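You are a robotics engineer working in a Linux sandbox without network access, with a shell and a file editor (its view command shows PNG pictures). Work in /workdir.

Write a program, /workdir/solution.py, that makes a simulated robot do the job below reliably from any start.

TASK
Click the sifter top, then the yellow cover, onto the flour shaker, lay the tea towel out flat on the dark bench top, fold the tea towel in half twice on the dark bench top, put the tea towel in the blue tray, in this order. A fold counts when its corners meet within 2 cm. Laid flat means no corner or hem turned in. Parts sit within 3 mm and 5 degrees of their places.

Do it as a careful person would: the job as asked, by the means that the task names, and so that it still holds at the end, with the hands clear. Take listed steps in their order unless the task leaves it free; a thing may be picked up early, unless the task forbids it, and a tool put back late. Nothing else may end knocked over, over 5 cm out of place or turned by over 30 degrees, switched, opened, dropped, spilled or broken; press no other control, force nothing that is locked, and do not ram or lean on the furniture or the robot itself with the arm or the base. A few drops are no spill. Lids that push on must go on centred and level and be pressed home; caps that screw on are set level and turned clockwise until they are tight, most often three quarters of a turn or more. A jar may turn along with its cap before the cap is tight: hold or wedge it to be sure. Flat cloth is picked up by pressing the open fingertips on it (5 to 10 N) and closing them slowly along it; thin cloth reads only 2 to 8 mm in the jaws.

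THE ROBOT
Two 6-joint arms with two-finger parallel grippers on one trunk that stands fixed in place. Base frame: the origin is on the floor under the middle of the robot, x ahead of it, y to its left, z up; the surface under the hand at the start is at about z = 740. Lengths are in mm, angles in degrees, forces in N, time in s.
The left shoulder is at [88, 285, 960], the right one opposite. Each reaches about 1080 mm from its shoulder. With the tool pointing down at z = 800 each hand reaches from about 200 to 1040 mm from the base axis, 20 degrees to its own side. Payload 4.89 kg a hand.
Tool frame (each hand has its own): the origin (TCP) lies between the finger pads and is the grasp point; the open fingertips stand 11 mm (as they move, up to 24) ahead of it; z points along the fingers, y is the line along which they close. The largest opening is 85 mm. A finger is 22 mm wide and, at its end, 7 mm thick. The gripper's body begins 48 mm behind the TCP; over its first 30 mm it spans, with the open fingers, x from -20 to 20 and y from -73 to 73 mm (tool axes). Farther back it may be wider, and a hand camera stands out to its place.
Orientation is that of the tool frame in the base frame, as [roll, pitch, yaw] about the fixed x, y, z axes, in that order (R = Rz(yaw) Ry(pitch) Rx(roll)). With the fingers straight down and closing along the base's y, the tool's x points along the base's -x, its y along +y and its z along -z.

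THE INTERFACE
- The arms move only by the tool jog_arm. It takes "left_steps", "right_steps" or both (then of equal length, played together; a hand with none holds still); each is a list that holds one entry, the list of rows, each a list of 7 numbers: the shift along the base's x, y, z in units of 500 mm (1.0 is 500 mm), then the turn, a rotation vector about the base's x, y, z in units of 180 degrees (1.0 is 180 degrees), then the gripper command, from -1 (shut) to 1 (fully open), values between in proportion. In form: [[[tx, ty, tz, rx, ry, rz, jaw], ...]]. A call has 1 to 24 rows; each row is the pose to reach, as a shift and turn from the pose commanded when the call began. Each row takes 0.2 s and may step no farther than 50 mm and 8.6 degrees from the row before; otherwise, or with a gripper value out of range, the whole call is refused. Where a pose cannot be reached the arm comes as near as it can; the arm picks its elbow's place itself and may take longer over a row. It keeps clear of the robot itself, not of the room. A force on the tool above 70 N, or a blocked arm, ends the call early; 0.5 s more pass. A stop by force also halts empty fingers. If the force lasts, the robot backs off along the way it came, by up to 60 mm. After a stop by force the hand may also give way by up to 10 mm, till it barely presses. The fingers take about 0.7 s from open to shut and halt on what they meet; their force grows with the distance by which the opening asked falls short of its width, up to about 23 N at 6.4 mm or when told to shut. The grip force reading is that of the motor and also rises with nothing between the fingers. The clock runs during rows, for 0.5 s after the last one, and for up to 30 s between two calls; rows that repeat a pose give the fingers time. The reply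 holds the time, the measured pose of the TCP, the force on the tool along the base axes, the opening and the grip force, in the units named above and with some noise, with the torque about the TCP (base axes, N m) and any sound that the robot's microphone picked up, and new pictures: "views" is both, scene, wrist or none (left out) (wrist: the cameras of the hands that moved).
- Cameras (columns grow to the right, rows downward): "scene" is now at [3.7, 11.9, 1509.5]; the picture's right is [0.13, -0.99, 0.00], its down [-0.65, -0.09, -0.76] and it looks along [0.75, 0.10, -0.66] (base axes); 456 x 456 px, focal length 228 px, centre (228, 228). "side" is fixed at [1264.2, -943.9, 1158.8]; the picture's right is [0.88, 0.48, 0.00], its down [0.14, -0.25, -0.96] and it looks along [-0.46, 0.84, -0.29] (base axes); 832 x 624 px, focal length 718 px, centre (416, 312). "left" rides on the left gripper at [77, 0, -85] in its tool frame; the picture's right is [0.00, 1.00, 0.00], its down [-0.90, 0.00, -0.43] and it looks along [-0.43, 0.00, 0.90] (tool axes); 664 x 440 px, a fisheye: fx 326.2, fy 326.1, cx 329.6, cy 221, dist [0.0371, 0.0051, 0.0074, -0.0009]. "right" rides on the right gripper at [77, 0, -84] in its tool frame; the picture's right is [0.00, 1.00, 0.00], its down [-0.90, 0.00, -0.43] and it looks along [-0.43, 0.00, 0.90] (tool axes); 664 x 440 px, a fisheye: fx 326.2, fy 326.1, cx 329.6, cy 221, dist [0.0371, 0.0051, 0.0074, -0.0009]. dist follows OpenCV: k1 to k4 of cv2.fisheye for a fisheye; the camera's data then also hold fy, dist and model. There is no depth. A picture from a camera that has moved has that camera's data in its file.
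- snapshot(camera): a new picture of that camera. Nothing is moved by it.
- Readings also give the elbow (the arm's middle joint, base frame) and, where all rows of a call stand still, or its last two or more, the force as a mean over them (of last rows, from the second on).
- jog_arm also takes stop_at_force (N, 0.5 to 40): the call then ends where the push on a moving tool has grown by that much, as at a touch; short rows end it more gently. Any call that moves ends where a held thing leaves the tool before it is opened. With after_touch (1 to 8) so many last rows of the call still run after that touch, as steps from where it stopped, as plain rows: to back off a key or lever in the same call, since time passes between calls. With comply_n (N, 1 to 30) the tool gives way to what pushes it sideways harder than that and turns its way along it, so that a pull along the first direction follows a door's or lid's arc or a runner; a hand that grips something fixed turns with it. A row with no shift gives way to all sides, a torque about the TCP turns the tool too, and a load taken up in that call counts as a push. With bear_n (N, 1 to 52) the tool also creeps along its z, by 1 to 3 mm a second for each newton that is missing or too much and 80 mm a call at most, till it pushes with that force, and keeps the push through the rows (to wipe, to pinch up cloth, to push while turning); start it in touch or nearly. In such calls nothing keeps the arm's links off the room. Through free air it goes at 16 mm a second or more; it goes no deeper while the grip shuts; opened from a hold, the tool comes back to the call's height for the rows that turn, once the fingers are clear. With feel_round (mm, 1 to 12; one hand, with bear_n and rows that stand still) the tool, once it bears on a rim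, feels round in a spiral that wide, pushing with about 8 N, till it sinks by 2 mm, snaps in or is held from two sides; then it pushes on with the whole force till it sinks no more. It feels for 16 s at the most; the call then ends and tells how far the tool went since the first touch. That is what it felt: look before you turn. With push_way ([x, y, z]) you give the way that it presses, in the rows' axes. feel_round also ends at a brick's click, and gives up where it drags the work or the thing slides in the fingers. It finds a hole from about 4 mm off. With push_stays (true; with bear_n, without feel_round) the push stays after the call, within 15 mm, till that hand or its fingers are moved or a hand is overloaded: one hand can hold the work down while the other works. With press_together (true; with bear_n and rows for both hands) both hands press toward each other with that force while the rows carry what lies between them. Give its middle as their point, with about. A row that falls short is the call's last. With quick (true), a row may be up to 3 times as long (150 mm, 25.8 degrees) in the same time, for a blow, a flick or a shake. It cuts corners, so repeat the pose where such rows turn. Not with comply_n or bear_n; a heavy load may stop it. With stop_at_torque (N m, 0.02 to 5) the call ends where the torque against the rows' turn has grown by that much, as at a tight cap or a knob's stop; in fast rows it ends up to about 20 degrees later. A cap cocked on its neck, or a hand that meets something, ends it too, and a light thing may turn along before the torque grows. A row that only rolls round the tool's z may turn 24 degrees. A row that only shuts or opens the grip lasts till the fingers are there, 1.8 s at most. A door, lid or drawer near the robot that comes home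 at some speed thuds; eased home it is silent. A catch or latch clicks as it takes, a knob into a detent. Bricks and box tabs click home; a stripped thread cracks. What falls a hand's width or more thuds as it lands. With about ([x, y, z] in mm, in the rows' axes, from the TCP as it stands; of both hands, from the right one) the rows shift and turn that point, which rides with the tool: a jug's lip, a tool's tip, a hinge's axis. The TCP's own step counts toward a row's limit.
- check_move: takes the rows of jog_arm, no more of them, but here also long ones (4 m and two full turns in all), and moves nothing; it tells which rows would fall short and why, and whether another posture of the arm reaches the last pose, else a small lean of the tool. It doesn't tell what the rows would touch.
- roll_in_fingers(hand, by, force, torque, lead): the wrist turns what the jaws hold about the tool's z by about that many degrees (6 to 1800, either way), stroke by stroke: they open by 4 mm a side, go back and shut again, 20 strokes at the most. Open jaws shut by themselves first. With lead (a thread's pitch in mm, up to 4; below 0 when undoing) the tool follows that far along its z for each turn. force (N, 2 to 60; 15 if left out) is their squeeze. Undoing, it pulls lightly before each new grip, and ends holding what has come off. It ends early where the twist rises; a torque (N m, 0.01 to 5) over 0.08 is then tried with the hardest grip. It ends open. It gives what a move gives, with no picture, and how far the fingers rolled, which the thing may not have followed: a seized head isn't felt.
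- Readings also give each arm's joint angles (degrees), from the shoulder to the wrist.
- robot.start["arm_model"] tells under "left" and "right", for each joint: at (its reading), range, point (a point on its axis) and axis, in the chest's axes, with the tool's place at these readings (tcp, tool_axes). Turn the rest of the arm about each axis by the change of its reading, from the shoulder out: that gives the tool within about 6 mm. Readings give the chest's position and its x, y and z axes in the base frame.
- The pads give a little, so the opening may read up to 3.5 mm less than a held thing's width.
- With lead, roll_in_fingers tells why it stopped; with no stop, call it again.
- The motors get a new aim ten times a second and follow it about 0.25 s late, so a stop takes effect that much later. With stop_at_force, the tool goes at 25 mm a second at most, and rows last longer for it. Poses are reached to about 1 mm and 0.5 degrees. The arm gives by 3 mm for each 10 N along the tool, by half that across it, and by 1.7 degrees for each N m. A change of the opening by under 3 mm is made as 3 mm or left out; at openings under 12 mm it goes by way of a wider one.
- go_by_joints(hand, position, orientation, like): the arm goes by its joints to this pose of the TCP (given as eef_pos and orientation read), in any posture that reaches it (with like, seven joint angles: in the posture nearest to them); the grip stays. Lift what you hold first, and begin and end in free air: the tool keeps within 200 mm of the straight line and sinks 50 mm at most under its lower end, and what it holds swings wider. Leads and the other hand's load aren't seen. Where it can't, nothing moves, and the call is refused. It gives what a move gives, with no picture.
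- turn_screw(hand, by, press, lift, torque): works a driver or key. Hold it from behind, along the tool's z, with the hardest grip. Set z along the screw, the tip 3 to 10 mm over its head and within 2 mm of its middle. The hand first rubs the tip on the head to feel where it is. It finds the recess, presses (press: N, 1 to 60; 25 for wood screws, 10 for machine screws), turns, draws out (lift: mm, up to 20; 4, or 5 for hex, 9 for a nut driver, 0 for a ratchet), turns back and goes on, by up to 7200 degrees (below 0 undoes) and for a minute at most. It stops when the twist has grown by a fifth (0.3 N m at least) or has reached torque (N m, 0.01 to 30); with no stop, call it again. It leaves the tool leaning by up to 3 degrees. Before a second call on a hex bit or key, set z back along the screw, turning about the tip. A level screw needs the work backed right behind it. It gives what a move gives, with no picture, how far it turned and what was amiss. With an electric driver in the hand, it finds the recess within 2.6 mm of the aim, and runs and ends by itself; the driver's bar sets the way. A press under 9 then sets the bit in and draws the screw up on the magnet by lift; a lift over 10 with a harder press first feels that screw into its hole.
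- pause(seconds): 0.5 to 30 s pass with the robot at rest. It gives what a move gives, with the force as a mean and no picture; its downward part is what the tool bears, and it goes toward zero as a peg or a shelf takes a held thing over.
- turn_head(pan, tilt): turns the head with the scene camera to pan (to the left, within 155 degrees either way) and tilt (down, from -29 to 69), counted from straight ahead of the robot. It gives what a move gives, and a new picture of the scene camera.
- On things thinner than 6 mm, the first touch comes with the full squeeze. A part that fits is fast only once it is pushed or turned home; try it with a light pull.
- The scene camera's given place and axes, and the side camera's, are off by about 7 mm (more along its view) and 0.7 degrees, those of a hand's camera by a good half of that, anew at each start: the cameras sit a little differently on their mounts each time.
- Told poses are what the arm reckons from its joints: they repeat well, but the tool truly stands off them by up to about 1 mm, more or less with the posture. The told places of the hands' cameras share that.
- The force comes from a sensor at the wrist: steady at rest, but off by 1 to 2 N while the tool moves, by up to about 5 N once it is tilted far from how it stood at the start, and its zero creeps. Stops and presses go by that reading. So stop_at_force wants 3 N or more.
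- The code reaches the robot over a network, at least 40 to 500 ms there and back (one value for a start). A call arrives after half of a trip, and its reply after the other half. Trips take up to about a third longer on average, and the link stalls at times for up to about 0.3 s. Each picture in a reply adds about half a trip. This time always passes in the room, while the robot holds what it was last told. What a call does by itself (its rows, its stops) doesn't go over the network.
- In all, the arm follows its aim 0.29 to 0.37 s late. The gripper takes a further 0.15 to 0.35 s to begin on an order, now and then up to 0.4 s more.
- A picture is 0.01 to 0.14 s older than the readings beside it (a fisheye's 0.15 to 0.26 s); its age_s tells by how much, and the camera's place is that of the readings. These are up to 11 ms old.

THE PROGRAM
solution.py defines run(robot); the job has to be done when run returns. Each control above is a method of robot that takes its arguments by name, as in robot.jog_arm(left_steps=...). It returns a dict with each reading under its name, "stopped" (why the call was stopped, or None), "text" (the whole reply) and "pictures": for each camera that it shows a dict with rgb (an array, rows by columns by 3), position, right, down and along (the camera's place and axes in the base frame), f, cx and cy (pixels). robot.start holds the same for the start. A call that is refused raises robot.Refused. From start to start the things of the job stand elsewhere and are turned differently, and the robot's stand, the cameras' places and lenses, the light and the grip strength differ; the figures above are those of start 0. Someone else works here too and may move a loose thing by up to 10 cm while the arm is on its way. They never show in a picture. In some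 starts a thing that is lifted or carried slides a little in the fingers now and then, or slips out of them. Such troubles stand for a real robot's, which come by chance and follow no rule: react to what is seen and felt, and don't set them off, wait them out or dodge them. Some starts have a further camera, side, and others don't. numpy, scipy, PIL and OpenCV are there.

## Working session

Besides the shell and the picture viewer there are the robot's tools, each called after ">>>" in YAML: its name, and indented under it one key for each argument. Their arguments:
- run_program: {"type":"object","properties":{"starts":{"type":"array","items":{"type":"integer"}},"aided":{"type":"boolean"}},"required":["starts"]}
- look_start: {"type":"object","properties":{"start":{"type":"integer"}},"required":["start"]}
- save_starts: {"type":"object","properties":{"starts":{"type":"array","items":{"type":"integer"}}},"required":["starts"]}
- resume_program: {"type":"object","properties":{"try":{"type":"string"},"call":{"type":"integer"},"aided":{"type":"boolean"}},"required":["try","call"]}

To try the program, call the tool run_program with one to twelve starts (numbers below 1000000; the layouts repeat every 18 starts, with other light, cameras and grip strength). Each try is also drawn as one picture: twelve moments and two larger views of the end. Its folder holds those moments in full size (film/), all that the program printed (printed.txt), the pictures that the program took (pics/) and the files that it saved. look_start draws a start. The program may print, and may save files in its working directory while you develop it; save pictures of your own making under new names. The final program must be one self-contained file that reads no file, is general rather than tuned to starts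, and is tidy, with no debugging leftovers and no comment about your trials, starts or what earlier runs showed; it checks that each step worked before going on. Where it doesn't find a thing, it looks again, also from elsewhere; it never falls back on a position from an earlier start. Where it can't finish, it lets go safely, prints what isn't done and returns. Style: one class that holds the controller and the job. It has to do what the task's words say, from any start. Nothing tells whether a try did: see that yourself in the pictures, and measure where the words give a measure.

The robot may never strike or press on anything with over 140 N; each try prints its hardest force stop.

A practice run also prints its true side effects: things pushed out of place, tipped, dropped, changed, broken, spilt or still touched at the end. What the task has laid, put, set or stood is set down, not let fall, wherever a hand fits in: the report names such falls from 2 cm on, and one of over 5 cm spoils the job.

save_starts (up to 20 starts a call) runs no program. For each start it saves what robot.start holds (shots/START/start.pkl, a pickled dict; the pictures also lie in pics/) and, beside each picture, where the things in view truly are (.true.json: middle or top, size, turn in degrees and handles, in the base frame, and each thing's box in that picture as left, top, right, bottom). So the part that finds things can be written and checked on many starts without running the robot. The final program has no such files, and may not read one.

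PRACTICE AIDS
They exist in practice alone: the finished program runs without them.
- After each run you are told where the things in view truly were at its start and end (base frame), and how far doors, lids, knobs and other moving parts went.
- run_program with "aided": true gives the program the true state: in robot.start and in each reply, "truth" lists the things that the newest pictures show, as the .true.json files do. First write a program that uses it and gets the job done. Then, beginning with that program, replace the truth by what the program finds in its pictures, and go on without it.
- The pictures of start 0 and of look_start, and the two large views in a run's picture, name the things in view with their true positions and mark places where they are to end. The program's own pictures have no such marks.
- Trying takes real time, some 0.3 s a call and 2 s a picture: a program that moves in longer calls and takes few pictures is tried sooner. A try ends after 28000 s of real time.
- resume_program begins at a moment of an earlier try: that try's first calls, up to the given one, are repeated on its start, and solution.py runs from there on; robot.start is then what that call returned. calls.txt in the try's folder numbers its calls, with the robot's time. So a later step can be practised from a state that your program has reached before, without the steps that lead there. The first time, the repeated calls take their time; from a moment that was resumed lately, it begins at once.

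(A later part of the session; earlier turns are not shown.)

```bash
cd /workdir; cat dev/p4_towel.py; cat dev/devwrap.py dev/r2.py dev/mk.sh dev/notes.sh
```

```text
    # ---------------------------------------------------------------- the towel

    def towel_side(self):
        """Where the right side of the spread towel is to lie: clear of the tray and within both arms' reach."""
        return max(self.tray[:, 1].max() + 28, -70.0)

    def grip_yaw(self, inward, liked):
        """The yaw nearest to a liked one at which the jaws close along this direction."""
        return liked + (bearing(inward) - liked) % 180 - 90

    def look_at_towel(self, y=None, height=1.0):
        """The towel's outline from above, through the left hand's camera."""
        y = self.towel_side() + TOWEL_LONG / 2 if y is None else y
        for dx, dy in ((0, 0), (60, 150), (-40, -120), (100, 0)):
            goal = at((self.front + 190 + dx, y + dy), 385)
            self.travel({LEFT: (goal, self.leaning_to_reach(LEFT, goal, 0), OPEN)}, 130)
            outline = self.find_towel(self.picture(LEFT), height)
            if outline is not None:
                return outline
        raise RuntimeError("the towel is not to be seen")

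    def pinch(self, spots, width=34.0):
        """Press each hand's open fingertips on the cloth at (spot, yaw) and close them slowly along it."""
        goals = {}
        for hand, (spot, yaw) in spots.items():
            outward = bearing(at(spot, 0) - self.model[hand]["point"][0])
            toward = yaw if np.cos(np.radians(yaw - outward)) > 0 else yaw + 180
            rotation = self.leaning_to_reach(hand, at(spot, tip_reach(width)), yaw, toward=toward)
            goals[hand] = (at(spot, 45) - rotation.apply([0, 0, tip_reach(width)]), rotation, width)
        self.travel(goals, 110, rest=0)
        self.move({hand: (position - 37 * UP,) for hand, (position, _, _) in goals.items()}, step=25, rest=1)
        self.play({hand: [(*self.aim[hand], width)] * 4 for hand in spots}, bear_n=7)
        self.play({hand: [(*self.aim[hand], jaw) for jaw in (width / 2 + 7, 14)] for hand in spots}, bear_n=7)
        self.set_jaws({hand: [0, 0] for hand in spots})
        self.move({hand: (self.aim[hand][0] + 20 * UP,) for hand in spots})
        if min(map(self.opening, spots)) < 0.7:
            raise RuntimeError("the pinch caught no cloth")
        self.held.update({hand: 0.6 for hand in spots})

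    def pinch_tip(self, hand, outline, outward):
        """Pinch the end of the cloth that sticks out along a direction."""
        tip, inward = tip_of(outline, outward)
        self.pinch({hand: (tip + 30 * inward, self.grip_yaw(np.array([inward[1], -inward[0]]), -60 if hand == LEFT else 80))}, 30.0)

    def drop_hem(self, hands, away):
        """Open the jaws, draw them off the cloth and rise."""
        self.let_go({hand: 30 for hand in hands})
        self.move({hand: [(self.aim[hand][0] + away + 15 * UP,), (self.aim[hand][0] + away + 90 * UP,)] for hand in hands})

    def trail(self):
        """Let the towel hang from the left hand and lay it out in a line; gives its outline and direction."""
        side = self.towel_side()
        top, end = at((self.front + 240, side + 10), 550), at((self.front + 90, side + 520), 36)
        rise = at(0.5 * (self.aim[LEFT][0] + top), 480)
        hanging = self.leaning_to_reach(LEFT, top, -70, least=30)
        self.move({LEFT: [(at(self.aim[LEFT][0], 200),), (rise, hanging), (top,)], RIGHT: self.right_rest()}, rest=3)
        self.move({LEFT: (end, fingers_down(-75))}, step=35)
        view = at((self.front + 185, side + 70), 290)
        self.move({RIGHT: (view, self.leaning_to_reach(RIGHT, view, 10))}, rest=1)
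        outline = self.find_towel(self.picture(RIGHT), 5.0)
        if outline is None:
            raise RuntimeError("the trailed towel is not to be seen")
        return outline, unit((top - end)[:2])

    def take_corner(self):
        """The lowest point of a hanging towel is a corner: the right hand takes it while the left holds on."""
        outline = self.look_at_towel(height=10.0)
        middle = outline.mean(0)
        within = outline[np.linalg.norm(outline - self.model[LEFT]["point"][0][:2], axis=1) < 880]
        outward = unit(max(within, key=lambda point: np.linalg.norm(point - middle) + 0.3 * point[1]) - middle)
        for _ in range(4):
            self.pinch_tip(LEFT, outline, outward)
            outline, outward = self.trail()
            length = np.linalg.norm(tip_of(outline, outward)[0] - self.aim[LEFT][0][:2])
            self.note("trail", length)
            if length > 385:
                return self.pinch_tip(RIGHT, outline, outward)
            self.move({RIGHT: self.right_rest()})
            self.drop_hem([LEFT], np.zeros(3))
        raise RuntimeError("the towel does not hang free")

    def take_long_side(self):
        """Drape the towel to bare its free corners, and change the left hand over until both hold one long side."""
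        for _ in range(4):
            span = np.linalg.norm((self.aim[LEFT][0] - self.aim[RIGHT][0])[:2])
            drop = TOWEL_LONG if span < 330 else 290.0
            sides = {RIGHT: self.towel_side() + 60, LEFT: self.towel_side() + 60 + span}
            x, ways = self.front + 325, {}
            for hand, y in sides.items():
                top = at((x, y), drop + 30)
                leaning = self.leaning_to_reach(hand, top, -90 if hand == LEFT else 90, least=20, toward=0)
                ways[hand] = [(self.aim[hand][0] + 120 * UP,), (top, leaning), (at((x - drop - 25, y), 36), fingers_down(-90 if hand == LEFT else 90, 15, 0))]
            self.move({hand: way[:2] for hand, way in ways.items()}, rest=3)
            self.move({hand: way[2:] for hand, way in ways.items()}, step=30)
            let_go_at, held = (self.aim[hand][0][:2] for hand in HANDS)
            self.drop_hem([LEFT], np.zeros(3))
            bare = [corner for corner in square_corners(self.look_at_towel(sides[RIGHT] + 270))
                    if 230 < np.linalg.norm(corner[0] - held) < 440 and corner[0][0] > max(self.front, let_go_at[0]) + 60]
            self.note("bared", span, [np.linalg.norm(corner[0] - held) for corner in bare])
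            if not bare:
                break
            corner, *hems = max(bare, key=lambda corner: np.linalg.norm(corner[0] - held) > 365)
            across, along = sorted(hems, key=lambda hem: hem @ (held - corner))
            across = unit(across - (across @ along) * along)
            self.pinch({LEFT: (corner + 17 * along + 25 * across, self.grip_yaw(across, -110))})
            if np.linalg.norm(corner - held) > 365:
                return
        raise RuntimeError("no second corner lies bare")

    def drape(self, sides, path, step=30):
        """Lead both hands, closing along x, through (x, height, lean) at their own y."""
        self.move({hand: [(at((x, y), height), fingers_down(-90 if hand == LEFT else 90, lean, 0)) for x, height, lean in path]
                   for hand, y in sides.items()}, step=step)

    def lay_out(self):
        """Hang the towel by its long side and lay it down toward the robot, the held hem over the bench's edge."""
        sides = {RIGHT: self.towel_side() + 24, LEFT: self.towel_side() + TOWEL_LONG - 22}
        self.move({hand: (self.aim[hand][0] + 90 * UP,) for hand in HANDS})
        x = self.front
        self.drape(sides, [(x + 275, 350, 35)], step=40)
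        self.drape(sides, [(x + 325, 310, 40), (x + 255, 250, 40), (x + 65, 80, 45), (x - 55, 35, 45)])
        self.drop_hem(HANDS, np.array([-35.0, 0, 0]))
        self.move({RIGHT: self.right_rest()})

    def draw_back(self, corners):
        """Slide the towel by its far corners until all of it lies on the bench."""
        ways = {}
        for hand, corner, side in ((RIGHT, corners[1], 1), (LEFT, corners[2], -1)):
            start = corner + [-24, side * 24]
            end = np.array([self.front + TOWEL_SHORT + 22 - 24, start[1] - side * 2])
            rotation = self.leaning_to_reach(hand, at(end, REACH_OF_TIPS), 90 * side)
            ways[hand] = (at(start, 8) - rotation.apply([0, 0, REACH_OF_TIPS]), rotation, at(end, 0) - at(start, 0))
        self.travel({hand: (position + 30 * UP, rotation, 0) for hand, (position, rotation, _) in ways.items()}, 110, rest=0)
        self.move({hand: (way[0],) for hand, way in ways.items()}, rest=1)
        self.move({hand: (None,) for hand in HANDS}, rest=3, bear_n=6)
        self.move({hand: (self.aim[hand][0] + way[2],) for hand, way in ways.items()}, step=12)
        self.move({hand: (self.aim[hand][0] + 60 * UP,) for hand in HANDS})
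        self.move({RIGHT: self.right_rest()})

    def spread(self):
        self.take_corner()
        self.take_long_side()
        self.lay_out()
        corners, misfit = quadrangle(self.look_at_towel())
        self.note("laid", corners, misfit)
        self.draw_back(corners)
        corners, misfit = quadrangle(self.look_at_towel())
        self.note("flat", corners, side_lengths(corners), misfit)
        return corners

    def fold_once(self, corners):
        """Lift the towel by both ends of its long middle line and lay it down doubled."""
        ends = {RIGHT: corners[:2].mean(0), LEFT: corners[2:].mean(0)}
        along = unit(ends[LEFT] - ends[RIGHT])
        spots = {RIGHT: ends[RIGHT] + 18 * along, LEFT: ends[LEFT] - 18 * along}
        self.pinch({hand: (spot, bearing(-along if hand == LEFT else along)) for hand, spot in spots.items()}, 40.0)
        half = np.linalg.norm(spots[LEFT] - spots[RIGHT]) / 2
        sides = {RIGHT: corners[:, 1].mean() - half, LEFT: corners[:, 1].mean() + half}
        x, start = self.front, corners[:, 0].mean()
        self.drape(sides, [(start, 110, 0), (start + 20, 185, 0), (x + 245, 185, 20)], step=25)
        self.drape(sides, [(x + 235, 155, 25), (x + 185, 120, 35), (x + 115, 55, 40), (x + 65, 30, 42)], step=20)
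        self.drop_hem(HANDS, np.array([-35.0, 0, 0]))
        self.move({RIGHT: self.right_rest()})
        corners, misfit = quadrangle(self.look_at_towel(height=3.0))
        self.note("fold 1", corners, side_lengths(corners), misfit)
        return corners

    def fold_again(self, corners):
        """Lift the strip by its middle and lay it down doubled, the fold toward the tray."""
        middle, along = corners.mean(0), unit(corners[2:].mean(0) - corners[:2].mean(0))
        self.pinch({RIGHT: (middle, self.grip_yaw(along, 0))}, 44.0)
        x, y = self.front + 130, self.towel_side()
        self.move({RIGHT: [(at(middle, 150),), (at((x, middle[1] + 20), 240), fingers_down(0, 10, 90)),
                           (at((x, y + 310), 240), fingers_down(0, 20, 90))]}, step=25, rest=1)
        self.move({RIGHT: [(at((x, y + dy), height), fingers_down(0, lean, 90))
                           for dy, height, lean in ((300, 208, 25), (250, 170, 35), (130, 57, 40), (80, 32, 42))]}, step=20)
        self.drop_hem([RIGHT], np.array([0, -35.0, 0]))
        self.move({RIGHT: self.right_rest()})
        corners, misfit = quadrangle(self.look_at_towel(height=6.0))
        self.note("fold 2", corners, side_lengths(corners), misfit)
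        return corners

    def put_in_tray(self, corners):
        """Carry the folded towel by its fold and lay it along the tray."""
        spine, inward = corners[:2].mean(0), unit(corners[2:].mean(0) - corners[:2].mean(0))
        self.pinch({RIGHT: (spine + 20 * inward, self.grip_yaw(inward, 0))}, 48.0)
        self.move({RIGHT: [(at(spine + 130 * inward, 170),), (at(spine + 150 * inward, 275),)]}, step=25)
        x, y = self.tray.mean(0)
        self.move({RIGHT: (at((x + 125, y), 275), fingers_down(-90, 15, 0))}, step=25, rest=3)
        self.move({RIGHT: [(at((x + dx, y), height), fingers_down(-90, lean, 0))
                           for dx, height, lean in ((115, 205, 20), (65, 165, 25), (-45, 62, 30), (-90, 36, 30))]}, step=20)
        self.drop_hem([RIGHT], np.array([-12.0, 0, 10]))
        self.move({RIGHT: self.right_rest()}, rest=1)
        corners, misfit = quadrangle(self.find_towel(self.picture(RIGHT), 10.0))
        self.note("tray", corners, side_lengths(corners), misfit)


import pickle, time, traceback, sys
np.set_printoptions(precision=1, suppress=True, linewidth=200)
T0 = time.time()
STARTS = {552:0,527:1,537:2,553:3,331:4,575:5,529:6,523:7,307:8,522:9,633:10,534:11,639:12,618:13,334:14,492:15,461:16,623:17}
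class Spy:
    def __init__(s, robot):
        s.robot = robot; s.start = robot.start; s.Refused = robot.Refused; s.n = 0; s.truth = {}; s.t = robot.start.get("t", 0)
        s.note(robot.start); s.log = open("log.txt", "w"); s.notes = open("notes.txt", "w")
    def note(s, r):
        for x in r.get("truth") or []: s.truth[x["name"]] = x
    def __getattr__(s, name):
        f = getattr(s.robot, name)
        def call(**kw):
            r = f(**kw); s.n += 1; s.note(r); s.t = r.get("t", s.t)
            fr = [x.name for x in traceback.extract_stack()[:-1] if x.filename.endswith("solution.py") and x.name not in ("run", "play", "move", "call", "work")]
            if name != "snapshot":
                extra = [l for l in r["text"].split("\n") if not l.startswith(("left_", "right_", "t:", "chest", "head", "left joints", "right joints", "stops so", "hardest"))]
                print(s.n, "t=%.1f" % s.t, ">".join(fr[-3:]), {k: v for k, v in kw.items() if "steps" not in k}, *[f"| {h[0]} {r[h+'_eef_pos']} F{r[h+'_wrist_force']} w{r[h+'_gripper_width']} g{r[h+'_grasp_force']}" for h in HANDS if h + "_steps" in kw], extra or "", file=s.log, flush=True)
            else: print(s.n, "snapshot", kw, ">".join(fr[-3:]), file=s.log, flush=True)
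            return r
        return call
class Dev(Job):
    def picture(s, hand):
        p = super().picture(hand)
        who = [x.name for x in traceback.extract_stack()[:-1]][-1]
        tag = "%03d_%s_%s" % (s.robot.n, hand[0], who)
        pickle.dump(dict(pic=p, truth=dict(s.robot.truth), state=s.state(), pose=s.pose(hand)), open(tag + ".pkl", "wb"))
        s.last_tag = tag
        return p
    def state(s): return {k: v for k, v in s.__dict__.items() if k not in ("robot", "now")}
    def checkpoint(s, name):
        print("CHECKPOINT", name, "call", s.robot.n, "t=%.0f" % s.robot.t, "real %.0f" % (time.time() - T0), file=s.robot.notes, flush=True)
        pickle.dump((s.state(), s.now, {k: v for k, v in s.robot.start.items() if k != "pictures"}), open("cp_%s.pkl" % name, "wb"))
    def restore(s, path):
        st, now, start = pickle.load(open(path, "rb")); s.__dict__.update(st); s.now = now; s.robot.start = start
def make(robot):
    spy = Spy(robot)
    if "arm_model" not in spy.start: spy.start = dict(spy.start, arm_model=None)
    j = Dev(spy); j.var = STARTS.get(int(robot.start["left_eef_pos"][0]), -1)
    return j
def _note(s, tag, *vals):
    t = s.robot.truth.get("tea towel")
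    txt = ""
    if t:
        c = np.array(t["own_corners"])
        txt = "| T %s open %.2f top %d" % (c.astype(int).tolist(), t["lies_open"], t["top_z"] - 740)
        if tag in ("flat", "laid"): txt += " sides %s" % np.linalg.norm(c - np.roll(c, -1, 0), axis=1).astype(int)
        if tag.startswith(("fold", "tray")): txt += " gaps %s" % sorted(int(np.linalg.norm(a - b)) for a, b in itertools.combinations(c, 2))[:2 if tag == "fold 1" else 6]
    print("%s #%d t%.0f" % (tag, s.robot.n, s.robot.t), *[np.round(v).astype(int).tolist() if not isinstance(v, str) else v for v in vals], txt, file=s.robot.notes, flush=True)
Dev.note = _note
def run(robot):
    j = make(robot)
    try:
        j.survey()
        for n in ("sifter", "cover"):
            for _ in range(3):
                try: j.click_on(n); break
                except RuntimeError as e: j.note(str(e))
        j.clear_bench()
        j.checkpoint("lids")
        for _ in range(3):
            try: c = j.spread(); break
            except RuntimeError as e:
                j.note(str(e)); j.let_go({h: 40 for h in HANDS}); j.move({h: (j.aim[h][0] + 60 * UP,) for h in HANDS}); j.move({RIGHT: j.right_rest()})
        j.checkpoint("flat")
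        c = j.fold_once(c); j.checkpoint("f1")
        c = j.fold_again(c); j.checkpoint("f2")
        j.put_in_tray(c)
        j.checkpoint("end")
    except Exception:
        print(traceback.format_exc()[-200:], file=j.robot.notes, flush=True)
#!/bin/bash
cd /workdir/dev; cat "$@" > /workdir/solution.py; python3 -m py_compile /workdir/solution.py && echo ok
#!/bin/bash
n=${1:-$(ls /workdir/runs | tail -1 | cut -c1-3)}
for d in /workdir/runs/${n}_*; do echo "== $(basename $d)"; cut -c1-${2:-250} $d/notes.txt; done
```

```bash
cd /workdir; cat dev/p2_vision.py dev/p3_lids.py
```

```text
    # ---------------------------------------------------------------- seeing

    def picture(self, hand):
        """A picture of the hand's camera, corrected for its mount, with a mask of what the fingers leave clear."""
        picture = remounted(self.robot.snapshot(camera=hand)["pictures"][hand], self.mount_error[hand])
        clear = clear_of_fingers(picture, *self.pose(hand), self.opening(hand), hand in self.held)
        return dict(picture, hand=hand, clear=clear)

    def against_wood(self, picture, box, height=0.0, step=1.0):
        """Plan view in log ratios to the bench's own colour, as red, green, blue and where it is in view."""
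        colours, seen = plan_view(picture, (600, 1100, -380, 680), step=6.0)
        colours = colours[seen]
        warmth, redness = colours[:, 0] - colours[:, 2], colours[:, 0] - colours[:, 1]
        brown = colours[(warmth > 0.02) & (warmth < 0.5) & (redness > 0.04) & (redness < 0.35)]
        if len(brown) < 50:
            raise RuntimeError("the bench is not in view")
        wood = np.median(brown[brown[:, 1] <= np.percentile(brown[:, 1], 70)], axis=0)
        colours, seen = plan_view(picture, box, height, step)
        return (*np.moveaxis(colours - wood, -1, 0), seen)

    def grain_matches(self, first, second, size=56, slack=20):
        """Pixels in two pictures that show the same patches of wood grain."""
        middle = (first["position"] + second["position"]) / 2
        box = (600, 980, middle[1] - 300, middle[1] + 300)
        grain, usable = [], True
        for picture in (first, second):
            red, green, blue, seen = self.against_wood(picture, box)
            usable = usable & seen & (np.abs(green) < 0.45) & (np.abs(red - blue) < 0.22)
            colours = np.dstack([red, green, blue])
            grain.append(cv2.GaussianBlur(colours, (0, 0), 1.5) - cv2.GaussianBlur(colours, (0, 0), 6))
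        pairs = []
        for i, j in itertools.product(*(range(slack, n - size - slack, size // 2) for n in usable.shape)):
            if not usable[i - 4:i + size + 4, j - 4:j + size + 4].all():
                continue
            fit = cv2.matchTemplate(grain[1][i - slack:i + size + slack, j - slack:j + size + slack],
                                    grain[0][i:i + size, j:j + size], cv2.TM_CCOEFF_NORMED)
            u, v = np.unravel_index(fit.argmax(), fit.shape)
            if fit[u, v] > 0.5 and 0 < min(u, v) and max(u, v) < 2 * slack:
                fine = [(a - c) / (2 * (a - 2 * b + c)) for a, b, c in (fit[u - 1:u + 2, v], fit[u, v - 1:v + 2])]
                point = at((box[0] + i + size / 2, box[2] + j + size / 2), 0)
                pairs.append((point, point + [u + fine[0] - slack, v + fine[1] - slack, 0]))
        pairs = np.reshape(pairs, (-1, 2, 3))
        return to_pixels(first, pairs[:, 0]), to_pixels(second, pairs[:, 1])

    def calibrate(self, pictures):
        """Find how the hand cameras sit on their mounts, so that the wood grain agrees between the pictures."""
        links = [(a, b, *self.grain_matches(a, b)) for a, b in itertools.combinations(pictures, 2)]

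        def misfit(errors):
            error = dict(zip(HANDS, errors.reshape(2, 6)))
            gaps = [to_plane(remounted(a, error[a["hand"]]), in_a, BENCH_Z)
                    - to_plane(remounted(b, error[b["hand"]]), in_b, BENCH_Z) for a, b, in_a, in_b in links if len(in_a)]
            return np.concatenate([gap[:, :2].ravel() for gap in gaps] + [0.05 * errors])

        errors = least_squares(misfit, np.zeros(12), loss="soft_l1").x
        errors = least_squares(misfit, errors, loss="cauchy", f_scale=0.7).x
        self.mount_error = dict(zip(HANDS, errors.reshape(2, 6)))
        return [remounted(picture, self.mount_error[picture["hand"]]) for picture in pictures]

    def find_bench(self, picture):
        """The front edge and the left end are where the brown of the wood ends."""
        box = (540, 900, 150, 900)
        red, _, blue, seen = self.against_wood(picture, box)
        warmth = np.where(seen, np.clip(red - blue, -0.3, 0.1), np.nan)

        def steepest_rise(profile):
            rise = np.nan_to_num(np.convolve(profile, np.r_[np.ones(6), -np.ones(6)], "valid"))
            return int(rise.argmax()) + 5.5

        self.front = box[0] + steepest_rise(np.ma.masked_invalid(warmth[:140, :400]).mean(1).filled(np.nan))
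        self.left_end = box[3] - 1 - steepest_rise(np.ma.masked_invalid(warmth[80:, :400:-1]).mean(0).filled(np.nan))

    def find_tray(self, picture):
        """Note the corners of the tray's rim if the whole of it is in view."""
        box = (self.front - 40, self.front + 520, picture["position"][1] - 380, picture["position"][1] + 380)
        red, _, blue, seen = self.against_wood(picture, box, TRAY_HEIGHT, 2.0)
        on_bench = np.arange(len(red))[:, None] * 2.0 > 40
        mask = cv2.morphologyEx((seen & on_bench & (blue - red > 0.45)).astype(np.uint8), cv2.MORPH_OPEN, disc(2))
        for outline in outlines(mask)[:1]:
            rectangle = cv2.minAreaRect(outline * 2.0)
            if 215 < min(rectangle[1]) < 260 and 280 < max(rectangle[1]) < 325:
                self.tray = cv2.boxPoints(rectangle).astype(float) + [box[0], box[2]]
                return True
        return False

    def height_of(self, name):
        return SEATED_TOP[self.lids_on[-1]] if name == "shaker" and self.lids_on else PARTS[name]["height"]

    def face_of(self, name):
        """The part whose top face shows from above."""
        return self.lids_on[-1] if name == "shaker" and self.lids_on else name

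    def spot_part(self, name, pictures):
        """Rough place of a part: a disc of its colour on which the pictures agree at its height."""
        step, face = 2.0, self.face_of(name)
        box = (self.front, self.front + 500, self.tray[:, 1].max(), self.left_end)
        x, y = np.meshgrid(np.arange(box[0], box[1], step), np.arange(box[2], box[3], step), indexing="ij")
        total, views, darkest = 0.0, 0, np.inf
        for picture in pictures:
            red, green, blue, seen = self.against_wood(picture, box, self.height_of(name), step)
            if face == "cover":
                alike = (green > 0.35) & (green - blue > 0.1) & (red - green < 0.1)
            else:
                alike = ((blue - red > 0.21) | (green > 0.55)) & (blue - red < 0.54) & (red - green < -0.08)
            in_view = disc_mean(seen, 20 / step) > 0.9
            share = (disc_mean(alike, 26 / step) - 2 * (disc_mean(alike, 60 / step) - 0.42).clip(0)
                     - 10 * disc_mean(red - green > 0.25, 22 / step) - 0.15 * (y > self.left_end - 70))
            total, views = total + in_view * share, views + in_view
            darkest = np.minimum(darkest, np.where(in_view, disc_mean(green, 14 / step), np.inf))
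        score = total / np.maximum(views, 1) - 0.1 * (views < len(pictures))
        score[(darkest > 0.12) == (face == "shaker")] -= 0.3
        for other, place in self.places.items():
            if other != name:
                score[np.hypot(x - place[0], y - place[1]) < 45] = 0
        best = cv2.GaussianBlur(score.astype(np.float32), (0, 0), 2).argmax()
        return at((x.flat[best], y.flat[best]), 0) if score.flat[best] > 0.6 else None

    def fit_rim(self, picture, face, near, height, slack=12.0):
        """Exact middle of a part's top face close to a place, or None if its edge does not show there."""
        angles = np.radians(np.arange(0, 360, 5))
        ring = np.c_[np.cos(angles), np.sin(angles), np.zeros_like(angles)]
        grey = np.log(picture["rgb"][..., :2].mean(-1, dtype=np.float32) + 5)
        centre = at(near, height)
        for span, step in ((slack, 1.0), (1.2, 0.2)):
            ticks = np.arange(-span, span + step / 2, step)
            centres = centre + np.array([(dx, dy, 0) for dx in ticks for dy in ticks])
            contrast = 0
            for radius, weight in PARTS[face]["edge"]:
                pixels = to_pixels(picture, centres[:, None] + radius * ring).astype(np.float32)
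                contrast = contrast + weight * cv2.remap(grey, pixels[..., 0], pixels[..., 1], cv2.INTER_CUBIC)
            best = np.tanh(contrast / (0.5 if face == "cover" else 0.2)).mean(1).argmax()
            centre, support = centres[best], (contrast[best] > 0.015).mean()
        return at(centre, 0) if support > 0.72 else None

    def find_towel(self, picture, height=1.0):
        """Outline of the bright patch on the bench that has the most red checks, or None."""
        step = 1.5
        box = (self.front + 2, self.front + 600, self.tray[:, 1].min() - 60, self.left_end - 8)
        red, green, blue, seen = self.against_wood(picture, box, height, step)
        cloth = seen & (np.maximum(red, 0.8 * blue) > 0.36) & (blue - red < 0.5)
        cloth = cv2.morphologyEx(cloth.astype(np.uint8), cv2.MORPH_CLOSE, disc(3))
        count, patches = cv2.connectedComponents(cv2.morphologyEx(cloth, cv2.MORPH_OPEN, disc(1)))
        checks = np.bincount(patches[(red - green > 0.3) & (patches > 0)], minlength=count)
        if checks.max() < 30:
            return None
        return outlines(patches == checks.argmax())[0].astype(float) * step + [box[0], box[2]]

    # ---------------------------------------------------------------- the bench and the shaker

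    def right_rest(self):
        """Pose from which the right hand sees the tray and is out of the left hand's way."""
        y = -260.0 if self.tray is None else self.tray[:, 1].mean() - 120
        return at((745, y), 350), fingers_down(15), OPEN

    def survey(self):
        """Calibrate the hand cameras and find the bench, the tray and the three parts."""
        pictures = []
        self.move({LEFT: (at((720, 430), 370), fingers_down(), OPEN),
                   RIGHT: (at((730, -40), 270), fingers_down(75), OPEN)}, rest=1)
        pictures += [self.picture(hand) for hand in HANDS]
        self.move({LEFT: (at((780, 330), 260), fingers_down(-80)), RIGHT: self.right_rest()}, rest=1)
        pictures += [self.picture(hand) for hand in HANDS]
        self.move({LEFT: (at((780, 290), 380), fingers_down())}, rest=1)
        pictures = self.calibrate(pictures + [self.picture(LEFT)])
        self.find_bench(pictures[0])
        if not self.find_tray(pictures[3]):
            self.search_tray()
        for name in ("cover", "shaker", "sifter"):
            self.note_place(name, self.spot_part(name, pictures[0::4]))

    def search_tray(self):
        position, rotation, jaw = self.right_rest()
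        for shift in ((0, 0, 0), (40, 90, 20), (-50, 60, 50), (40, -90, 20), (-50, -60, 50), (80, 0, 30)):
            goal = position + shift
            self.travel({RIGHT: (goal, self.leaning_to_reach(RIGHT, goal, 15), jaw)}, 150)
            if self.find_tray(self.picture(RIGHT)):
                return
        raise RuntimeError("the tray is not to be seen")

    def note_place(self, name, place):
        if place is None:
            self.places.pop(name, None)
        else:
            self.places[name] = place

    def search_parts(self, attempt):
        """Look over the bench afresh, from other places each time."""
        x = (740, 800, 700)[attempt % 3]
        pictures = []
        for y in (self.left_end - 250, self.left_end - (430, 400, 600)[attempt % 3]):
            self.travel({LEFT: (at((x, y), 340), self.leaning_to_reach(LEFT, at((x, y), 340), 0))}, 180)
            pictures.append(self.picture(LEFT))
        loose = [name for name in ("cover", "shaker", "sifter") if name not in self.lids_on and name != self.carried()]
        self.places = {}
        for name in loose:
            self.note_place(name, self.spot_part(name, pictures))

    def carried(self):
        return self.in_hand if LEFT in self.held else None

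    def locate(self, name, yaw=0.0):
        """Exact place of a part, seen from close above it."""
        for attempt in range(4):
            if name in self.places:
                over = at(self.places[name] + 45 * heading(yaw), self.height_of(name) / 4 + 150)
                self.travel({LEFT: (over, self.leaning_to_reach(LEFT, over, yaw))}, 155)
                picture = self.picture(LEFT)
                place = self.fit_rim(picture, self.face_of(name), self.places[name], self.height_of(name), 15.0)
                if place is not None:
                    self.places[name] = place
                    return place
            self.search_parts(attempt)
        raise RuntimeError(f"the {name} is not to be seen")

    def choose_grip(self, stations, opening, ignore):
        """Yaw and lean of the left hand that suit all the TCP stations: in reach and clear of the other parts."""
        best, least = None, np.inf
        for lean in (0, 8, -8, 16, -16, 22, -22, 28, -28):
            for yaw in range(-120, 121, 15):
                rotation = fingers_down(yaw, lean)
                gap = min(self.clearance(station, rotation, opening, ignore) for station in stations)
                cost = abs(lean) + 0.03 * abs(yaw) + 3 * max(0, 18 - gap)
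                if cost < least and all(self.reaches(LEFT, station + lift * UP, rotation)
                                        for station in stations for lift in (0, 70)):
                    best, least = (yaw, lean), cost
        if best is None:
            raise RuntimeError("no grip is in reach")
        return best

    def take_part(self, name, tip_height, goal):
        """Grip a part in a way that suits its goal too; gives the TCP's offset from its foot, and the hand's yaw."""
        width = 2 * PARTS["sifter" if name == "shaker" else name]["radius"]
        wide = width + 18
        for _ in range(4):
            place = self.locate(name)
            yaw, lean = self.choose_grip([foot + (tip_height + tip_reach(width)) * UP for foot in (place, goal)],
                                         wide, (name,))
            rotation = fingers_down(yaw, lean)
            offset = (tip_height + 11 * np.sin(np.radians(abs(lean)))) * UP - rotation.apply([0, 0, tip_reach(width)])
            self.travel({LEFT: (place + offset + 75 * UP, rotation, wide)}, 155)
            place = self.fit_rim(self.picture(LEFT), self.face_of(name), place, self.height_of(name), 6.0)
            if place is None:
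                continue
            self.places[name] = place
            if not self.move({LEFT: [(place + offset + 45 * UP,), (place + offset,)]}, step=15, rest=1, stop_at_force=8):
                continue
            self.set_jaws({LEFT: [0]})
            if abs(self.opening(LEFT) - width + 1.5) < 3.5:
                self.held[LEFT], self.in_hand = width - 8, name
                del self.places[name]
                return self.pose(LEFT)[0] - place, yaw
            self.let_go({LEFT: wide})
        raise RuntimeError(f"the {name} could not be gripped")

    def set_down(self, foot, offset):
        """Lower the part in the left hand until the bench bears it, and leave it there."""
        self.move({LEFT: (foot + offset - 12 * UP,)}, step=6, stop_at_force=4)
        self.places[self.in_hand] = foot
        self.let_go({LEFT: 78})
        self.move({LEFT: (self.aim[LEFT][0] + 50 * UP,)})

    def press(self, force, **options):
        self.move({LEFT: (None,)}, rest=2, bear_n=force, push_way=[0, 0, -1], **options)

    def seat_lid(self, name, offset, yaw):
        """Push the lid in the hand onto the shaker; True if it has snapped on or sits deep enough to let go."""
        rotation, seat, snaps = self.aim[LEFT][1], SEATED_TOP[name] - PARTS[name]["height"], self.snaps
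        for _ in range(3):
            self.move({LEFT: (at(self.aim[LEFT][0], max(self.aim[LEFT][0][2] - BENCH_Z, 155)),)})
            foot = self.locate("shaker", yaw) + offset
            self.move({LEFT: (foot + (self.height_of("shaker") + 25) * UP, rotation)}, step=30, rest=1)
            if self.move({LEFT: (foot + (seat - 6) * UP,)}, step=5, stop_at_force=5):
                continue
            self.press(17)
            if self.snaps == snaps and self.pose(LEFT)[0][2] > foot[2] + seat + 3:
                self.press(17, feel_round=6)
            return self.snaps > snaps or self.pose(LEFT)[0][2] < foot[2] + seat + 3
        return False

    def press_home(self, name, force):
        """Press on the middle of the lid with shut fingertips."""
        rotation = self.aim[LEFT][1]
        top = at(self.places["shaker"], SEATED_TOP[name] + 3) - rotation.apply([0, 0, REACH_OF_TIPS])
        self.move({LEFT: (top + 30 * UP,)})
        self.set_jaws({LEFT: [0]})
        self.move({LEFT: (top - 10 * UP,)}, step=5, stop_at_force=5)
        self.press(force)
        self.move({LEFT: (top + 35 * UP, rotation)})

    def click_on(self, name):
        """Carry a lid to the shaker and press it on until it is heard to snap."""
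        if "shaker" not in self.places:
            self.locate("shaker")
        offset, yaw = self.take_part(name, 3.0, self.places["shaker"] + (SEATED_TOP[name] - PARTS[name]["height"]) * UP)
        source, rotation, snaps = self.pose(LEFT)[0] - offset, self.aim[LEFT][1], self.snaps
        if not self.seat_lid(name, offset, yaw):
            self.travel({LEFT: (source + offset + 20 * UP, rotation)}, 155)
            self.set_down(source, offset)
            raise RuntimeError(f"the {name} did not go onto the shaker")
        self.let_go({LEFT: 78})
        for force in (30, 45):
            self.press_home(name, force)
            if self.snaps > snaps:
                self.lids_on.append(name)
                return
        raise RuntimeError(f"the {name} did not snap on")

    def shift_shaker(self, goal):
        """Move the capped shaker just clear of the bench, round the left of the towel, without turning it."""
        offset, _ = self.take_part("shaker", 76.0, goal)
        start = self.pose(LEFT)[0] - offset
        bend = at(min(start, goal, key=lambda foot: foot[1]), 0) + [0, min(120, abs(goal[1] - start[1])), 0]
        self.move({LEFT: [(foot + offset + 6 * UP,) for foot in (start, bend, goal)]}, step=30, rest=1)
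        self.set_down(goal, offset)

    def clear_bench(self):
        """Stand the shaker aside if it is where the towel needs room."""
        place = self.locate("shaker")
        if place[0] < 830 or place[1] < self.towel_side() + 570:
            if self.shaker_home is None:
                self.shaker_home = place
            self.shift_shaker(at((self.front + 350, self.left_end - 125), 0))
```

```bash
cd /workdir; dev/notes.sh 013 330; cat dev/pv.py; ls runs/013_start0; tail -40 runs/013_start0/log.txt | cut -c1-260
```

```text
== 013_start0
CHECKPOINT lids call 66 t=104 real 178
trail #82 t139 468 | T [[687, 481, 749], [713, 189, 741], [782, -3, 741], [795, 144, 741]] open 0.37 top 28
bared #94 t168 439 [287, 290] | T [[605, 477, 749], [769, 213, 741], [590, -36, 762], [827, 149, 745]] open 0.44 top 23
bared #110 t203 271 [338, 337, 440, 440] | T [[781, 283, 747], [786, -31, 746], [456, -36, 761], [468, 186, 562]] open 0.67 top 21
[768. 254. 763.] is out of the left hand's reach #110 t203 | T [[781, 283, 747], [786, -31, 746], [456, -36, 761], [468, 186, 562]] open 0.67 top 21
trail #125 t239 507 | T [[664, 482, 760], [839, 235, 745], [763, -46, 750], [816, 153, 741]] open 0.37 top 29
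bared #137 t267 477 [410, 407] | T [[579, 499, 748], [833, 316, 746], [589, -37, 770], [800, 161, 741]] open 0.57 top 34
laid #151 t297 [[584, -64], [807, -63], [816, 345], [594, 374]] 17 | T [[813, 358, 741], [564, 350, 665], [535, -36, 657], [772, -30, 741]] open 0.75 top 18 sides [260 387 251 390]
flat #159 t313 [[583, -72], [903, -80], [915, 350], [602, 376]] [320, 430, 314, 448] 27 | T [[914, 359, 742], [598, 359, 741], [582, -70, 741], [874, -33, 741]] open 0.99 top 13 sides [316 429 294 394]
CHECKPOINT flat call 159 t=313 real 878
fold 1 #172 t344 [[649, -27], [806, -120], [806, 374], [646, 341]] [182, 494, 163, 367] 38 | T [[800, 363, 742], [798, 355, 741], [801, -79, 746], [795, -44, 743]] open 0.51 top 28 gaps [8, 35]
CHECKPOINT f1 call 172 t=344 real 956
)
    ~~~~~~~~~~^^^^^^^^^^^^^^^^^^^^^^^^^^^^^^^^^^^^^^^^^^^^^^^^^^
  File "solution.py", line 703, in pinch
    raise RuntimeError("the pinch caught no cloth")
RuntimeError: the pinch caught no cloth

== 013_start1
CHECKPOINT lids call 56 t=89 real 155
trail #68 t117 403 | T [[637, 462, 741], [753, 320, 741], [724, 57, 745], [758, 260, 741]] open 0.40 top 51
bared #80 t147 372 [259, 259, 358] | T [[594, 378, 741], [726, 319, 748], [580, -20, 746], [817, 110, 741]] open 0.50 top 42
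bared #92 t179 240 [311, 402, 310, 402] | T [[780, 225, 742], [751, -86, 749], [444, -20, 743], [516, 179, 621]] open 0.63 top 36
[762. 198. 763.] is out of the left hand's reach #92 t179 | T [[780, 225, 742], [751, -86, 749], [444, -20, 743], [516, 179, 621]] open 0.63 top 36
the towel is not to be seen #103 t194 | T [[439, 210, 8], [501, -45, 1], [604, -18, 3], [547, 250, 1]] open 0.36 top -704
the towel is not to be seen #114 t208 | T [[439, 210, 8], [501, -45, 1], [604, -18, 3], [547, 250, 1]] open 0.36 top -704
CHECKPOINT flat call 117 t=212 real 607
t):
  File "solution.py", line 929, in run
    c = j.fold_once(c); j.checkpoint("f1")
                    ^
UnboundLocalError: cannot access local variable 'c' where it is not associated with a value

== 013_start13
CHECKPOINT lids call 56 t=103 real 167
stopped in row 1 (left hand): the held thing left the tool; the commanded pose is now the measured one #64 t124 | T [[831, 377, 743], [811, 261, 741], [906, 131, 741], [834, 217, 779]] open 0.18 top 60
trail #79 t157 398 | T [[689, 461, 741], [719, 330, 741], [807, 97, 741], [777, 131, 773]] open 0.31 top 45
bared #91 t182 368 [] | T [[639, 389, 747], [658, 308, 741], [589, -18, 761], [620, 69, 741]] open 0.32 top 47
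no second corner lies bare #91 t182 | T [[639, 389, 747], [658, 308, 741], [589, -18, 761], [620, 69, 741]] open 0.32 top 47
trail #106 t221 476 | T [[707, 462, 744], [688, 228, 741], [768, 1, 750], [689, 100, 741]] open 0.42 top 35
bared #118 t248 447 [395, 394, 255] | T [[619, 482, 779], [845, 307, 743], [579, -18, 751], [790, 166, 748]] open 0.54 top 39
laid #136 t291 [[595, -16], [795, -42], [815, 391], [585, 388]] 17 | T [[800, 391, 741], [552, 374, 663], [519, 6, 657], [776, -39, 748]] open 0.73 top 22 sides [260 369 276 430]
flat #144 t309 [[598, 76], [770, -71], [908, 387], [578, 471]] [226, 478, 340, 395] 47 | T [[904, 390, 741], [603, 458, 752], [567, 55, 653], [779, -24, 747]] open 0.90 top 12 sides [308 416 244 432]
CHECKPOINT flat call 144 t=309 real 856
fold 1 #161 t350 [[657, -17], [799, 15], [809, 453], [649, 432]] [145, 438, 161, 448] 33 | T [[811, 412, 741], [774, 451, 741], [757, 26, 741], [744, -15, 747]] open 0.49 top 24 gaps [43, 53]
CHECKPOINT f1 call 161 t=350 real 958
)
    ~~~~~~~~~~^^^^^^^^^^^^^^^^^^^^^^^^^^^^^^^^^^^^^^^^^^^^^^^^^^
  File "solution.py", line 703, in pinch
    raise RuntimeError("the pinch caught no cloth")
RuntimeError: the pinch caught no cloth

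== 013_start17
CHECKPOINT lids call 56 t=92 real 153
trail #68 t119 470 | T [[632, 454, 754], [685, 250, 741], [874, 27, 741], [802, 153, 756]] open 0.34 top 31
[860.  55. 763.] is out of the right hand's reach #68 t119 | T [[632, 454, 754], [685, 250, 741], [874, 27, 741], [802, 153, 756]] open 0.34 top 31
trail #83 t159 465 | T [[615, 439, 765], [739, 272, 744], [876, 34, 747], [805, 150, 741]] open 0.37 top 30
[862.  61. 763.] is out of the right hand's reach #83 t159 | T [[615, 439, 765], [739, 272, 744], [876, 34, 747], [805, 150, 741]] open 0.37 top 30
trail #98 t193 460 | T [[611, 431, 741], [737, 261, 752], [880, 41, 744], [778, 167, 741]] open 0.36 top 36
[867.  70. 763.] is out of the right hand's reach #98 t193 | T [[611, 431, 741], [737, 261, 752], [880, 41, 744], [778, 167, 741]] open 0.36 top 36
CHECKPOINT flat call 101 t=199 real 494
t):
  File "solution.py", line 929, in run
    c = j.fold_once(c); j.checkpoint("f1")
                    ^
UnboundLocalError: cannot access local variable 'c' where it is not associated with a value

== 013_start2
CHECKPOINT lids call 56 t=110 real 179
the left hand lost its load #65 t134 | T [[904, 370, 748], [846, 322, 741], [1002, 138, 741], [899, 176, 760]] open 0.21 top 63
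trail #80 t170 365 | T [[679, 568, 743], [678, 486, 741], [779, 201, 741], [803, 183, 741]] open 0.39 top 46
the pinch caught no cloth #89 t194 | T [[678, 574, 741], [675, 485, 741], [789, 206, 741], [817, 189, 741]] open 0.40 top 50
trail #104 t236 472 | T [[684, 556, 746], [757, 342, 746], [751, 78, 741], [828, 260, 741]] open 0.48 top 27
bared #116 t268 443 [256] | T [[614, 542, 741], [781, 378, 758], [593, 43, 756], [820, 166, 741]] open 0.56 top 32
bared #128 t300 239 [] | T [[802, 357, 749], [820, 62, 760], [459, 43, 759], [474, 233, 589]] open 0.77 top 31
no second corner lies bare #128 t300 | T [[802, 357, 749], [820, 62, 760], [459, 43, 759], [474, 233, 589]] open 0.77 top 31
CHECKPOINT flat call 131 t=308 real 839
t):
  File "solution.py", line 929, in run
    c = j.fold_once(c); j.checkpoint("f1")
                    ^
UnboundLocalError: cannot access local variable 'c' where it is not associated with a value

== 013_start8
CHECKPOINT lids call 56 t=93 real 157
trail #68 t126 469 | T [[701, 529, 741], [696, 258, 741], [805, 69, 741], [797, 271, 741]] open 0.36 top 36
bared #80 t155 439 [286, 407, 403] | T [[619, 556, 741], [856, 361, 749], [587, 29, 762], [819, 231, 741]] open 0.60 top 22
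the towel is not to be seen #100 t198 | T [[421, 600, 8], [542, 498, 1], [638, 202, 2], [560, 450, 1]] open 0.27 top -674
the towel is not to be seen #111 t213 | T [[421, 600, 8], [542, 498, 1], [638, 202, 2], [560, 450, 1]] open 0.27 top -674
the towel is not to be seen #122 t227 | T [[421, 600, 8], [542, 498, 1], [638, 202, 2], [560, 450, 1]] open 0.27 top -674
CHECKPOINT flat call 125 t=232 real 586
t):
  File "solution.py", line 929, in run
    c = j.fold_once(c); j.checkpoint("f1")
                    ^
UnboundLocalError: cannot access local variable 'c' where it is not associated with a value

import sys,glob,pickle,cv2,numpy as np
sys.path.insert(0,'/workdir/dev')
from geo import ortho
def tile(f,box,res=1.0,z=742,mark=True):
    d=pickle.load(open(f,'rb')); p=d['pic']
    im=ortho(p,*box,z,res)[:,:,::-1].copy()
    t=d['truth'].get('tea towel')
    if t and mark:
        for c in t['own_corners']: cv2.circle(im,(int((box[3]-c[1])/res),int((box[1]-c[0])/res)),3,(0,255,0),-1)
    cv2.putText(im,f.split('/')[-2][4:]+' '+f.split('/')[-1][:-4],(3,14),0,0.45,(0,255,255),1)
    return im
def sheet(ims,cols,out='/workdir/tmp/a.png'):
    while len(ims)%cols: ims.append(ims[0]*0)
    cv2.imwrite(out,np.vstack([np.hstack(ims[i:i+cols]) for i in range(0,len(ims),cols)]))
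if __name__=='__main__':
    cols=int(sys.argv[1]); res=float(sys.argv[2]); box=[int(x) for x in sys.argv[3].split(',')]
    fs=[f for a in sys.argv[4:] for f in sorted(glob.glob('/workdir/runs/'+a+'.pkl'))]
    sheet([tile(f,box,res) for f in fs],cols)
002_l_survey.pkl
003_r_survey.pkl
005_l_survey.pkl
006_r_survey.pkl
008_l_survey.pkl
010_l_locate.pkl
012_l_take_part.pkl
014_l_locate.pkl
016_l_search_parts.pkl
018_l_search_parts.pkl
020_l_locate.pkl
022_l_take_part.pkl
027_l_locate.pkl
038_l_locate.pkl
040_l_take_part.pkl
045_l_locate.pkl
056_l_locate.pkl
058_l_locate.pkl
060_l_take_part.pkl
068_l_look_at_towel.pkl
082_r_trail.pkl
094_l_look_at_towel.pkl
110_l_look_at_towel.pkl
115_l_look_at_towel.pkl
125_r_trail.pkl
137_l_look_at_towel.pkl
151_l_look_at_towel.pkl
159_l_look_at_towel.pkl
172_l_look_at_towel.pkl
calls.txt
cp_f1.pkl
cp_flat.pkl
cp_lids.pkl
film
film.png
log.txt
notes.txt
pics
printed.txt
solution.py
139 t=272.9 spread>take_long_side>pinch {} | l [806.3, 315.3, 770.8] F[-0.2, -0.2, 0.0] w34.0 g0.0 
140 t=274.4 spread>take_long_side>pinch {'bear_n': 7} | l [807.0, 315.1, 765.4] F[-2.5, -0.1, 9.6] w34.7 g1.2 
141 t=276.2 spread>take_long_side>pinch {'bear_n': 7} | l [806.9, 315.2, 767.0] F[-0.5, 0.1, 7.1] w13.6 g2.0 
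142 t=278.3 take_long_side>pinch>set_jaws {} | l [807.3, 315.2, 767.2] F[0.1, -2.0, 7.3] w9.2 g21.6 
143 t=279.2 spread>take_long_side>pinch {} | l [805.9, 315.9, 782.2] F[-0.4, -0.6, -0.4] w2.3 g5.2 
144 t=280.4 spread>lay_out {} | l [805.7, 315.5, 872.8] F[-0.9, -0.4, 0.2] w2.3 g5.6 | r [587.0, -9.5, 866.0] F[0.8, 0.2, -1.5] w2.8 g4.6 
145 t=282.9 spread>lay_out>drape {} | l [851.1, 333.6, 1085.9] F[0.6, -0.2, 2.7] w2.1 g5.0 | r [851.6, -45.9, 1089.3] F[1.3, 0.1, -1.4] w2.8 g4.7 
146 t=287.8 spread>lay_out>drape {} | l [521.7, 333.4, 770.9] F[1.0, 0.2, 3.6] w2.1 g5.2 | r [521.6, -46.1, 774.2] F[2.5, -0.2, -1.2] w2.8 g5.3 
147 t=289.3 drop_hem>let_go>set_jaws {} | l [521.9, 333.3, 770.9] F[0.7, 0.5, 3.5] w29.9 g0.1 | r [521.6, -46.1, 774.1] F[2.1, -0.3, -1.2] w29.9 g0.1 
148 t=290.6 spread>lay_out>drop_hem {} | l [487.1, 334.0, 860.1] F[0.5, 0.1, 2.9] w29.9 g0.1 | r [486.3, -45.9, 864.6] F[1.8, -0.4, -1.8] w29.9 g0.1 
149 t=293.5 spread>lay_out {} | r [744.1, -367.3, 1089.9] F[0.3, -0.1, -0.7] w85.1 g0.1 
150 t=297.2 spread>look_at_towel>travel {} | l [766.5, 142.8, 1120.5] F[-0.5, -0.1, -0.3] w85.1 g0.0 
151 snapshot {'camera': 'left'} look_at_towel>picture>picture
152 t=300.9 spread>draw_back>travel {} | l [791.8, 321.2, 802.6] F[-0.4, 0.0, 0.1] w0.0 g15.4 | r [782.7, -38.6, 802.0] F[-0.1, 0.3, -0.1] w0.0 g18.8 
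153 t=301.9 spread>draw_back {} | l [791.8, 321.3, 772.7] F[-0.7, -0.3, 0.1] w0.0 g13.8 | r [782.7, -39.0, 771.5] F[0.3, 0.4, -0.2] w0.0 g18.8 
154 t=303.4 spread>draw_back {'bear_n': 6} | l [792.2, 321.3, 766.2] F[-1.9, 0.0, 7.5] w0.0 g14.5 | r [783.0, -38.8, 766.1] F[-1.1, -0.7, 7.3] w0.0 g18.7 
155 t=306.1 spread>draw_back {} | l [893.3, 323.1, 766.6] F[-3.0, -0.7, 7.9] w0.0 g14.5 | r [892.9, -40.8, 766.2] F[-1.6, 1.1, 6.5] w0.0 g18.6 
156 t=307.2 spread>draw_back {} | l [894.0, 323.5, 823.0] F[-0.5, -0.2, -0.5] w0.0 g14.1 | r [893.0, -40.9, 822.0] F[0.2, 0.1, -0.9] w0.0 g18.1 
157 t=309.9 spread>draw_back {} | r [744.3, -368.3, 1085.6] F[0.8, 0.3, -0.6] w85.1 g0.1 
158 t=313.4 spread>look_at_towel>travel {} | l [766.9, 142.4, 1121.2] F[-0.5, -0.4, -0.3] w85.1 g0.1 
159 snapshot {'camera': 'left'} look_at_towel>picture>picture
160 t=317.2 fold_once>pinch>travel {} | l [758.5, 345.3, 807.6] F[-0.3, -0.2, -0.2] w40.0 g0.0 | r [743.4, -57.4, 803.3] F[0.9, 0.1, -0.7] w40.5 g0.1 
161 t=318.5 fold_once>pinch {} | l [758.5, 345.2, 770.5] F[-0.5, -0.4, 0.1] w40.0 g0.0 | r [743.0, -57.4, 765.9] F[0.6, 0.3, -0.1] w40.5 g0.0 
162 t=320.0 fold_once>pinch {'bear_n': 7} | l [758.4, 344.9, 764.9] F[-2.0, -0.3, 8.7] w40.5 g0.7 | r [743.3, -57.5, 764.2] F[-0.7, -1.0, 7.5] w41.2 g1.0 
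163 t=321.9 fold_once>pinch {'bear_n': 7} | l [759.2, 345.2, 766.9] F[-0.6, -0.4, 7.7] w12.0 g0.9 | r [743.5, -57.5, 766.0] F[0.7, 1.1, 7.1] w10.3 g0.2 
164 t=327.8 fold_once>pinch>set_jaws {} | l [757.9, 344.9, 766.8] F[-1.9, -0.3, 7.9] w3.7 g4.1 | r [742.8, -57.2, 765.9] F[-1.1, -0.4, 6.7] w3.2 g4.1 
165 t=328.7 fold_once>pinch {} | l [757.9, 345.2, 782.5] F[-0.7, -0.1, -0.5] w3.2 g3.4 | r [742.7, -57.7, 781.1] F[0.2, 0.2, -1.2] w2.8 g3.2 
166 t=331.4 fold_once>drape {} | l [821.2, 344.9, 921.1] F[-0.4, -0.1, 1.1] w2.8 g2.9 | r [822.7, -58.4, 920.5] F[0.3, -0.1, -1.2] w2.8 g3.1 
167 t=334.8 fold_once>drape {} | l [641.2, 345.1, 766.3] F[0.7, -0.1, 3.2] w2.8 g2.7 | r [642.4, -57.9, 766.4] F[2.3, -0.5, -1.0] w2.8 g3.5 
168 t=336.3 drop_hem>let_go>set_jaws {} | l [641.7, 345.0, 767.5] F[1.5, -0.3, 6.1] w30.8 g0.0 | r [642.8, -57.7, 767.3] F[2.8, -0.4, 2.0] w30.8 g0.0 
169 t=337.6 fold_once>drop_hem {} | l [606.4, 345.4, 855.9] F[0.3, -0.1, 3.1] w29.9 g0.0 | r [606.8, -58.0, 855.6] F[1.8, -0.7, -1.3] w29.9 g0.1 
170 t=340.5 fold_once {} | r [744.7, -367.4, 1085.6] F[-0.5, 0.3, -0.8] w85.1 g0.1 
171 t=344.2 fold_once>look_at_towel>travel {} | l [766.3, 142.6, 1120.7] F[-0.5, -0.3, -0.7] w85.1 g0.0 
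172 snapshot {'camera': 'left'} look_at_towel>picture>picture
173 t=347.5 fold_again>pinch>travel {} | r [730.7, 35.8, 895.2] F[0.4, -0.1, -0.4] w44.4 g0.1 ['right hand out of reach, approached as far as the arm can: row 12 (row 12: the arm would meet the other arm; short by 31.0 mm and 1.0 degrees)']
174 t=348.4 fold_again>pinch {} | r [730.5, 35.5, 895.6] F[-0.1, -0.2, -0.3] w44.4 g0.0 ['right hand out of reach, approached as far as the arm can: row 1 (row 1: the arm would meet the other arm; short by 23.0 mm and 0.0 degrees)']
175 t=349.9 fold_again>pinch {'bear_n': 7} | r [730.9, 35.4, 883.6] F[0.3, 0.0, -0.5] w44.4 g0.1 
176 t=351.5 fold_again>pinch {'bear_n': 7} | r [730.6, 35.3, 880.3] F[0.2, -0.1, 0.1] w14.5 g0.0 
177 t=353.0 fold_again>pinch>set_jaws {} | r [730.7, 35.3, 880.3] F[0.2, -0.4, -0.2] w0.0 g16.7 
178 t=353.9 fold_again>pinch {} | r [730.0, 35.1, 897.9] F[0.2, -0.3, -1.2] w0.0 g17.1 
```

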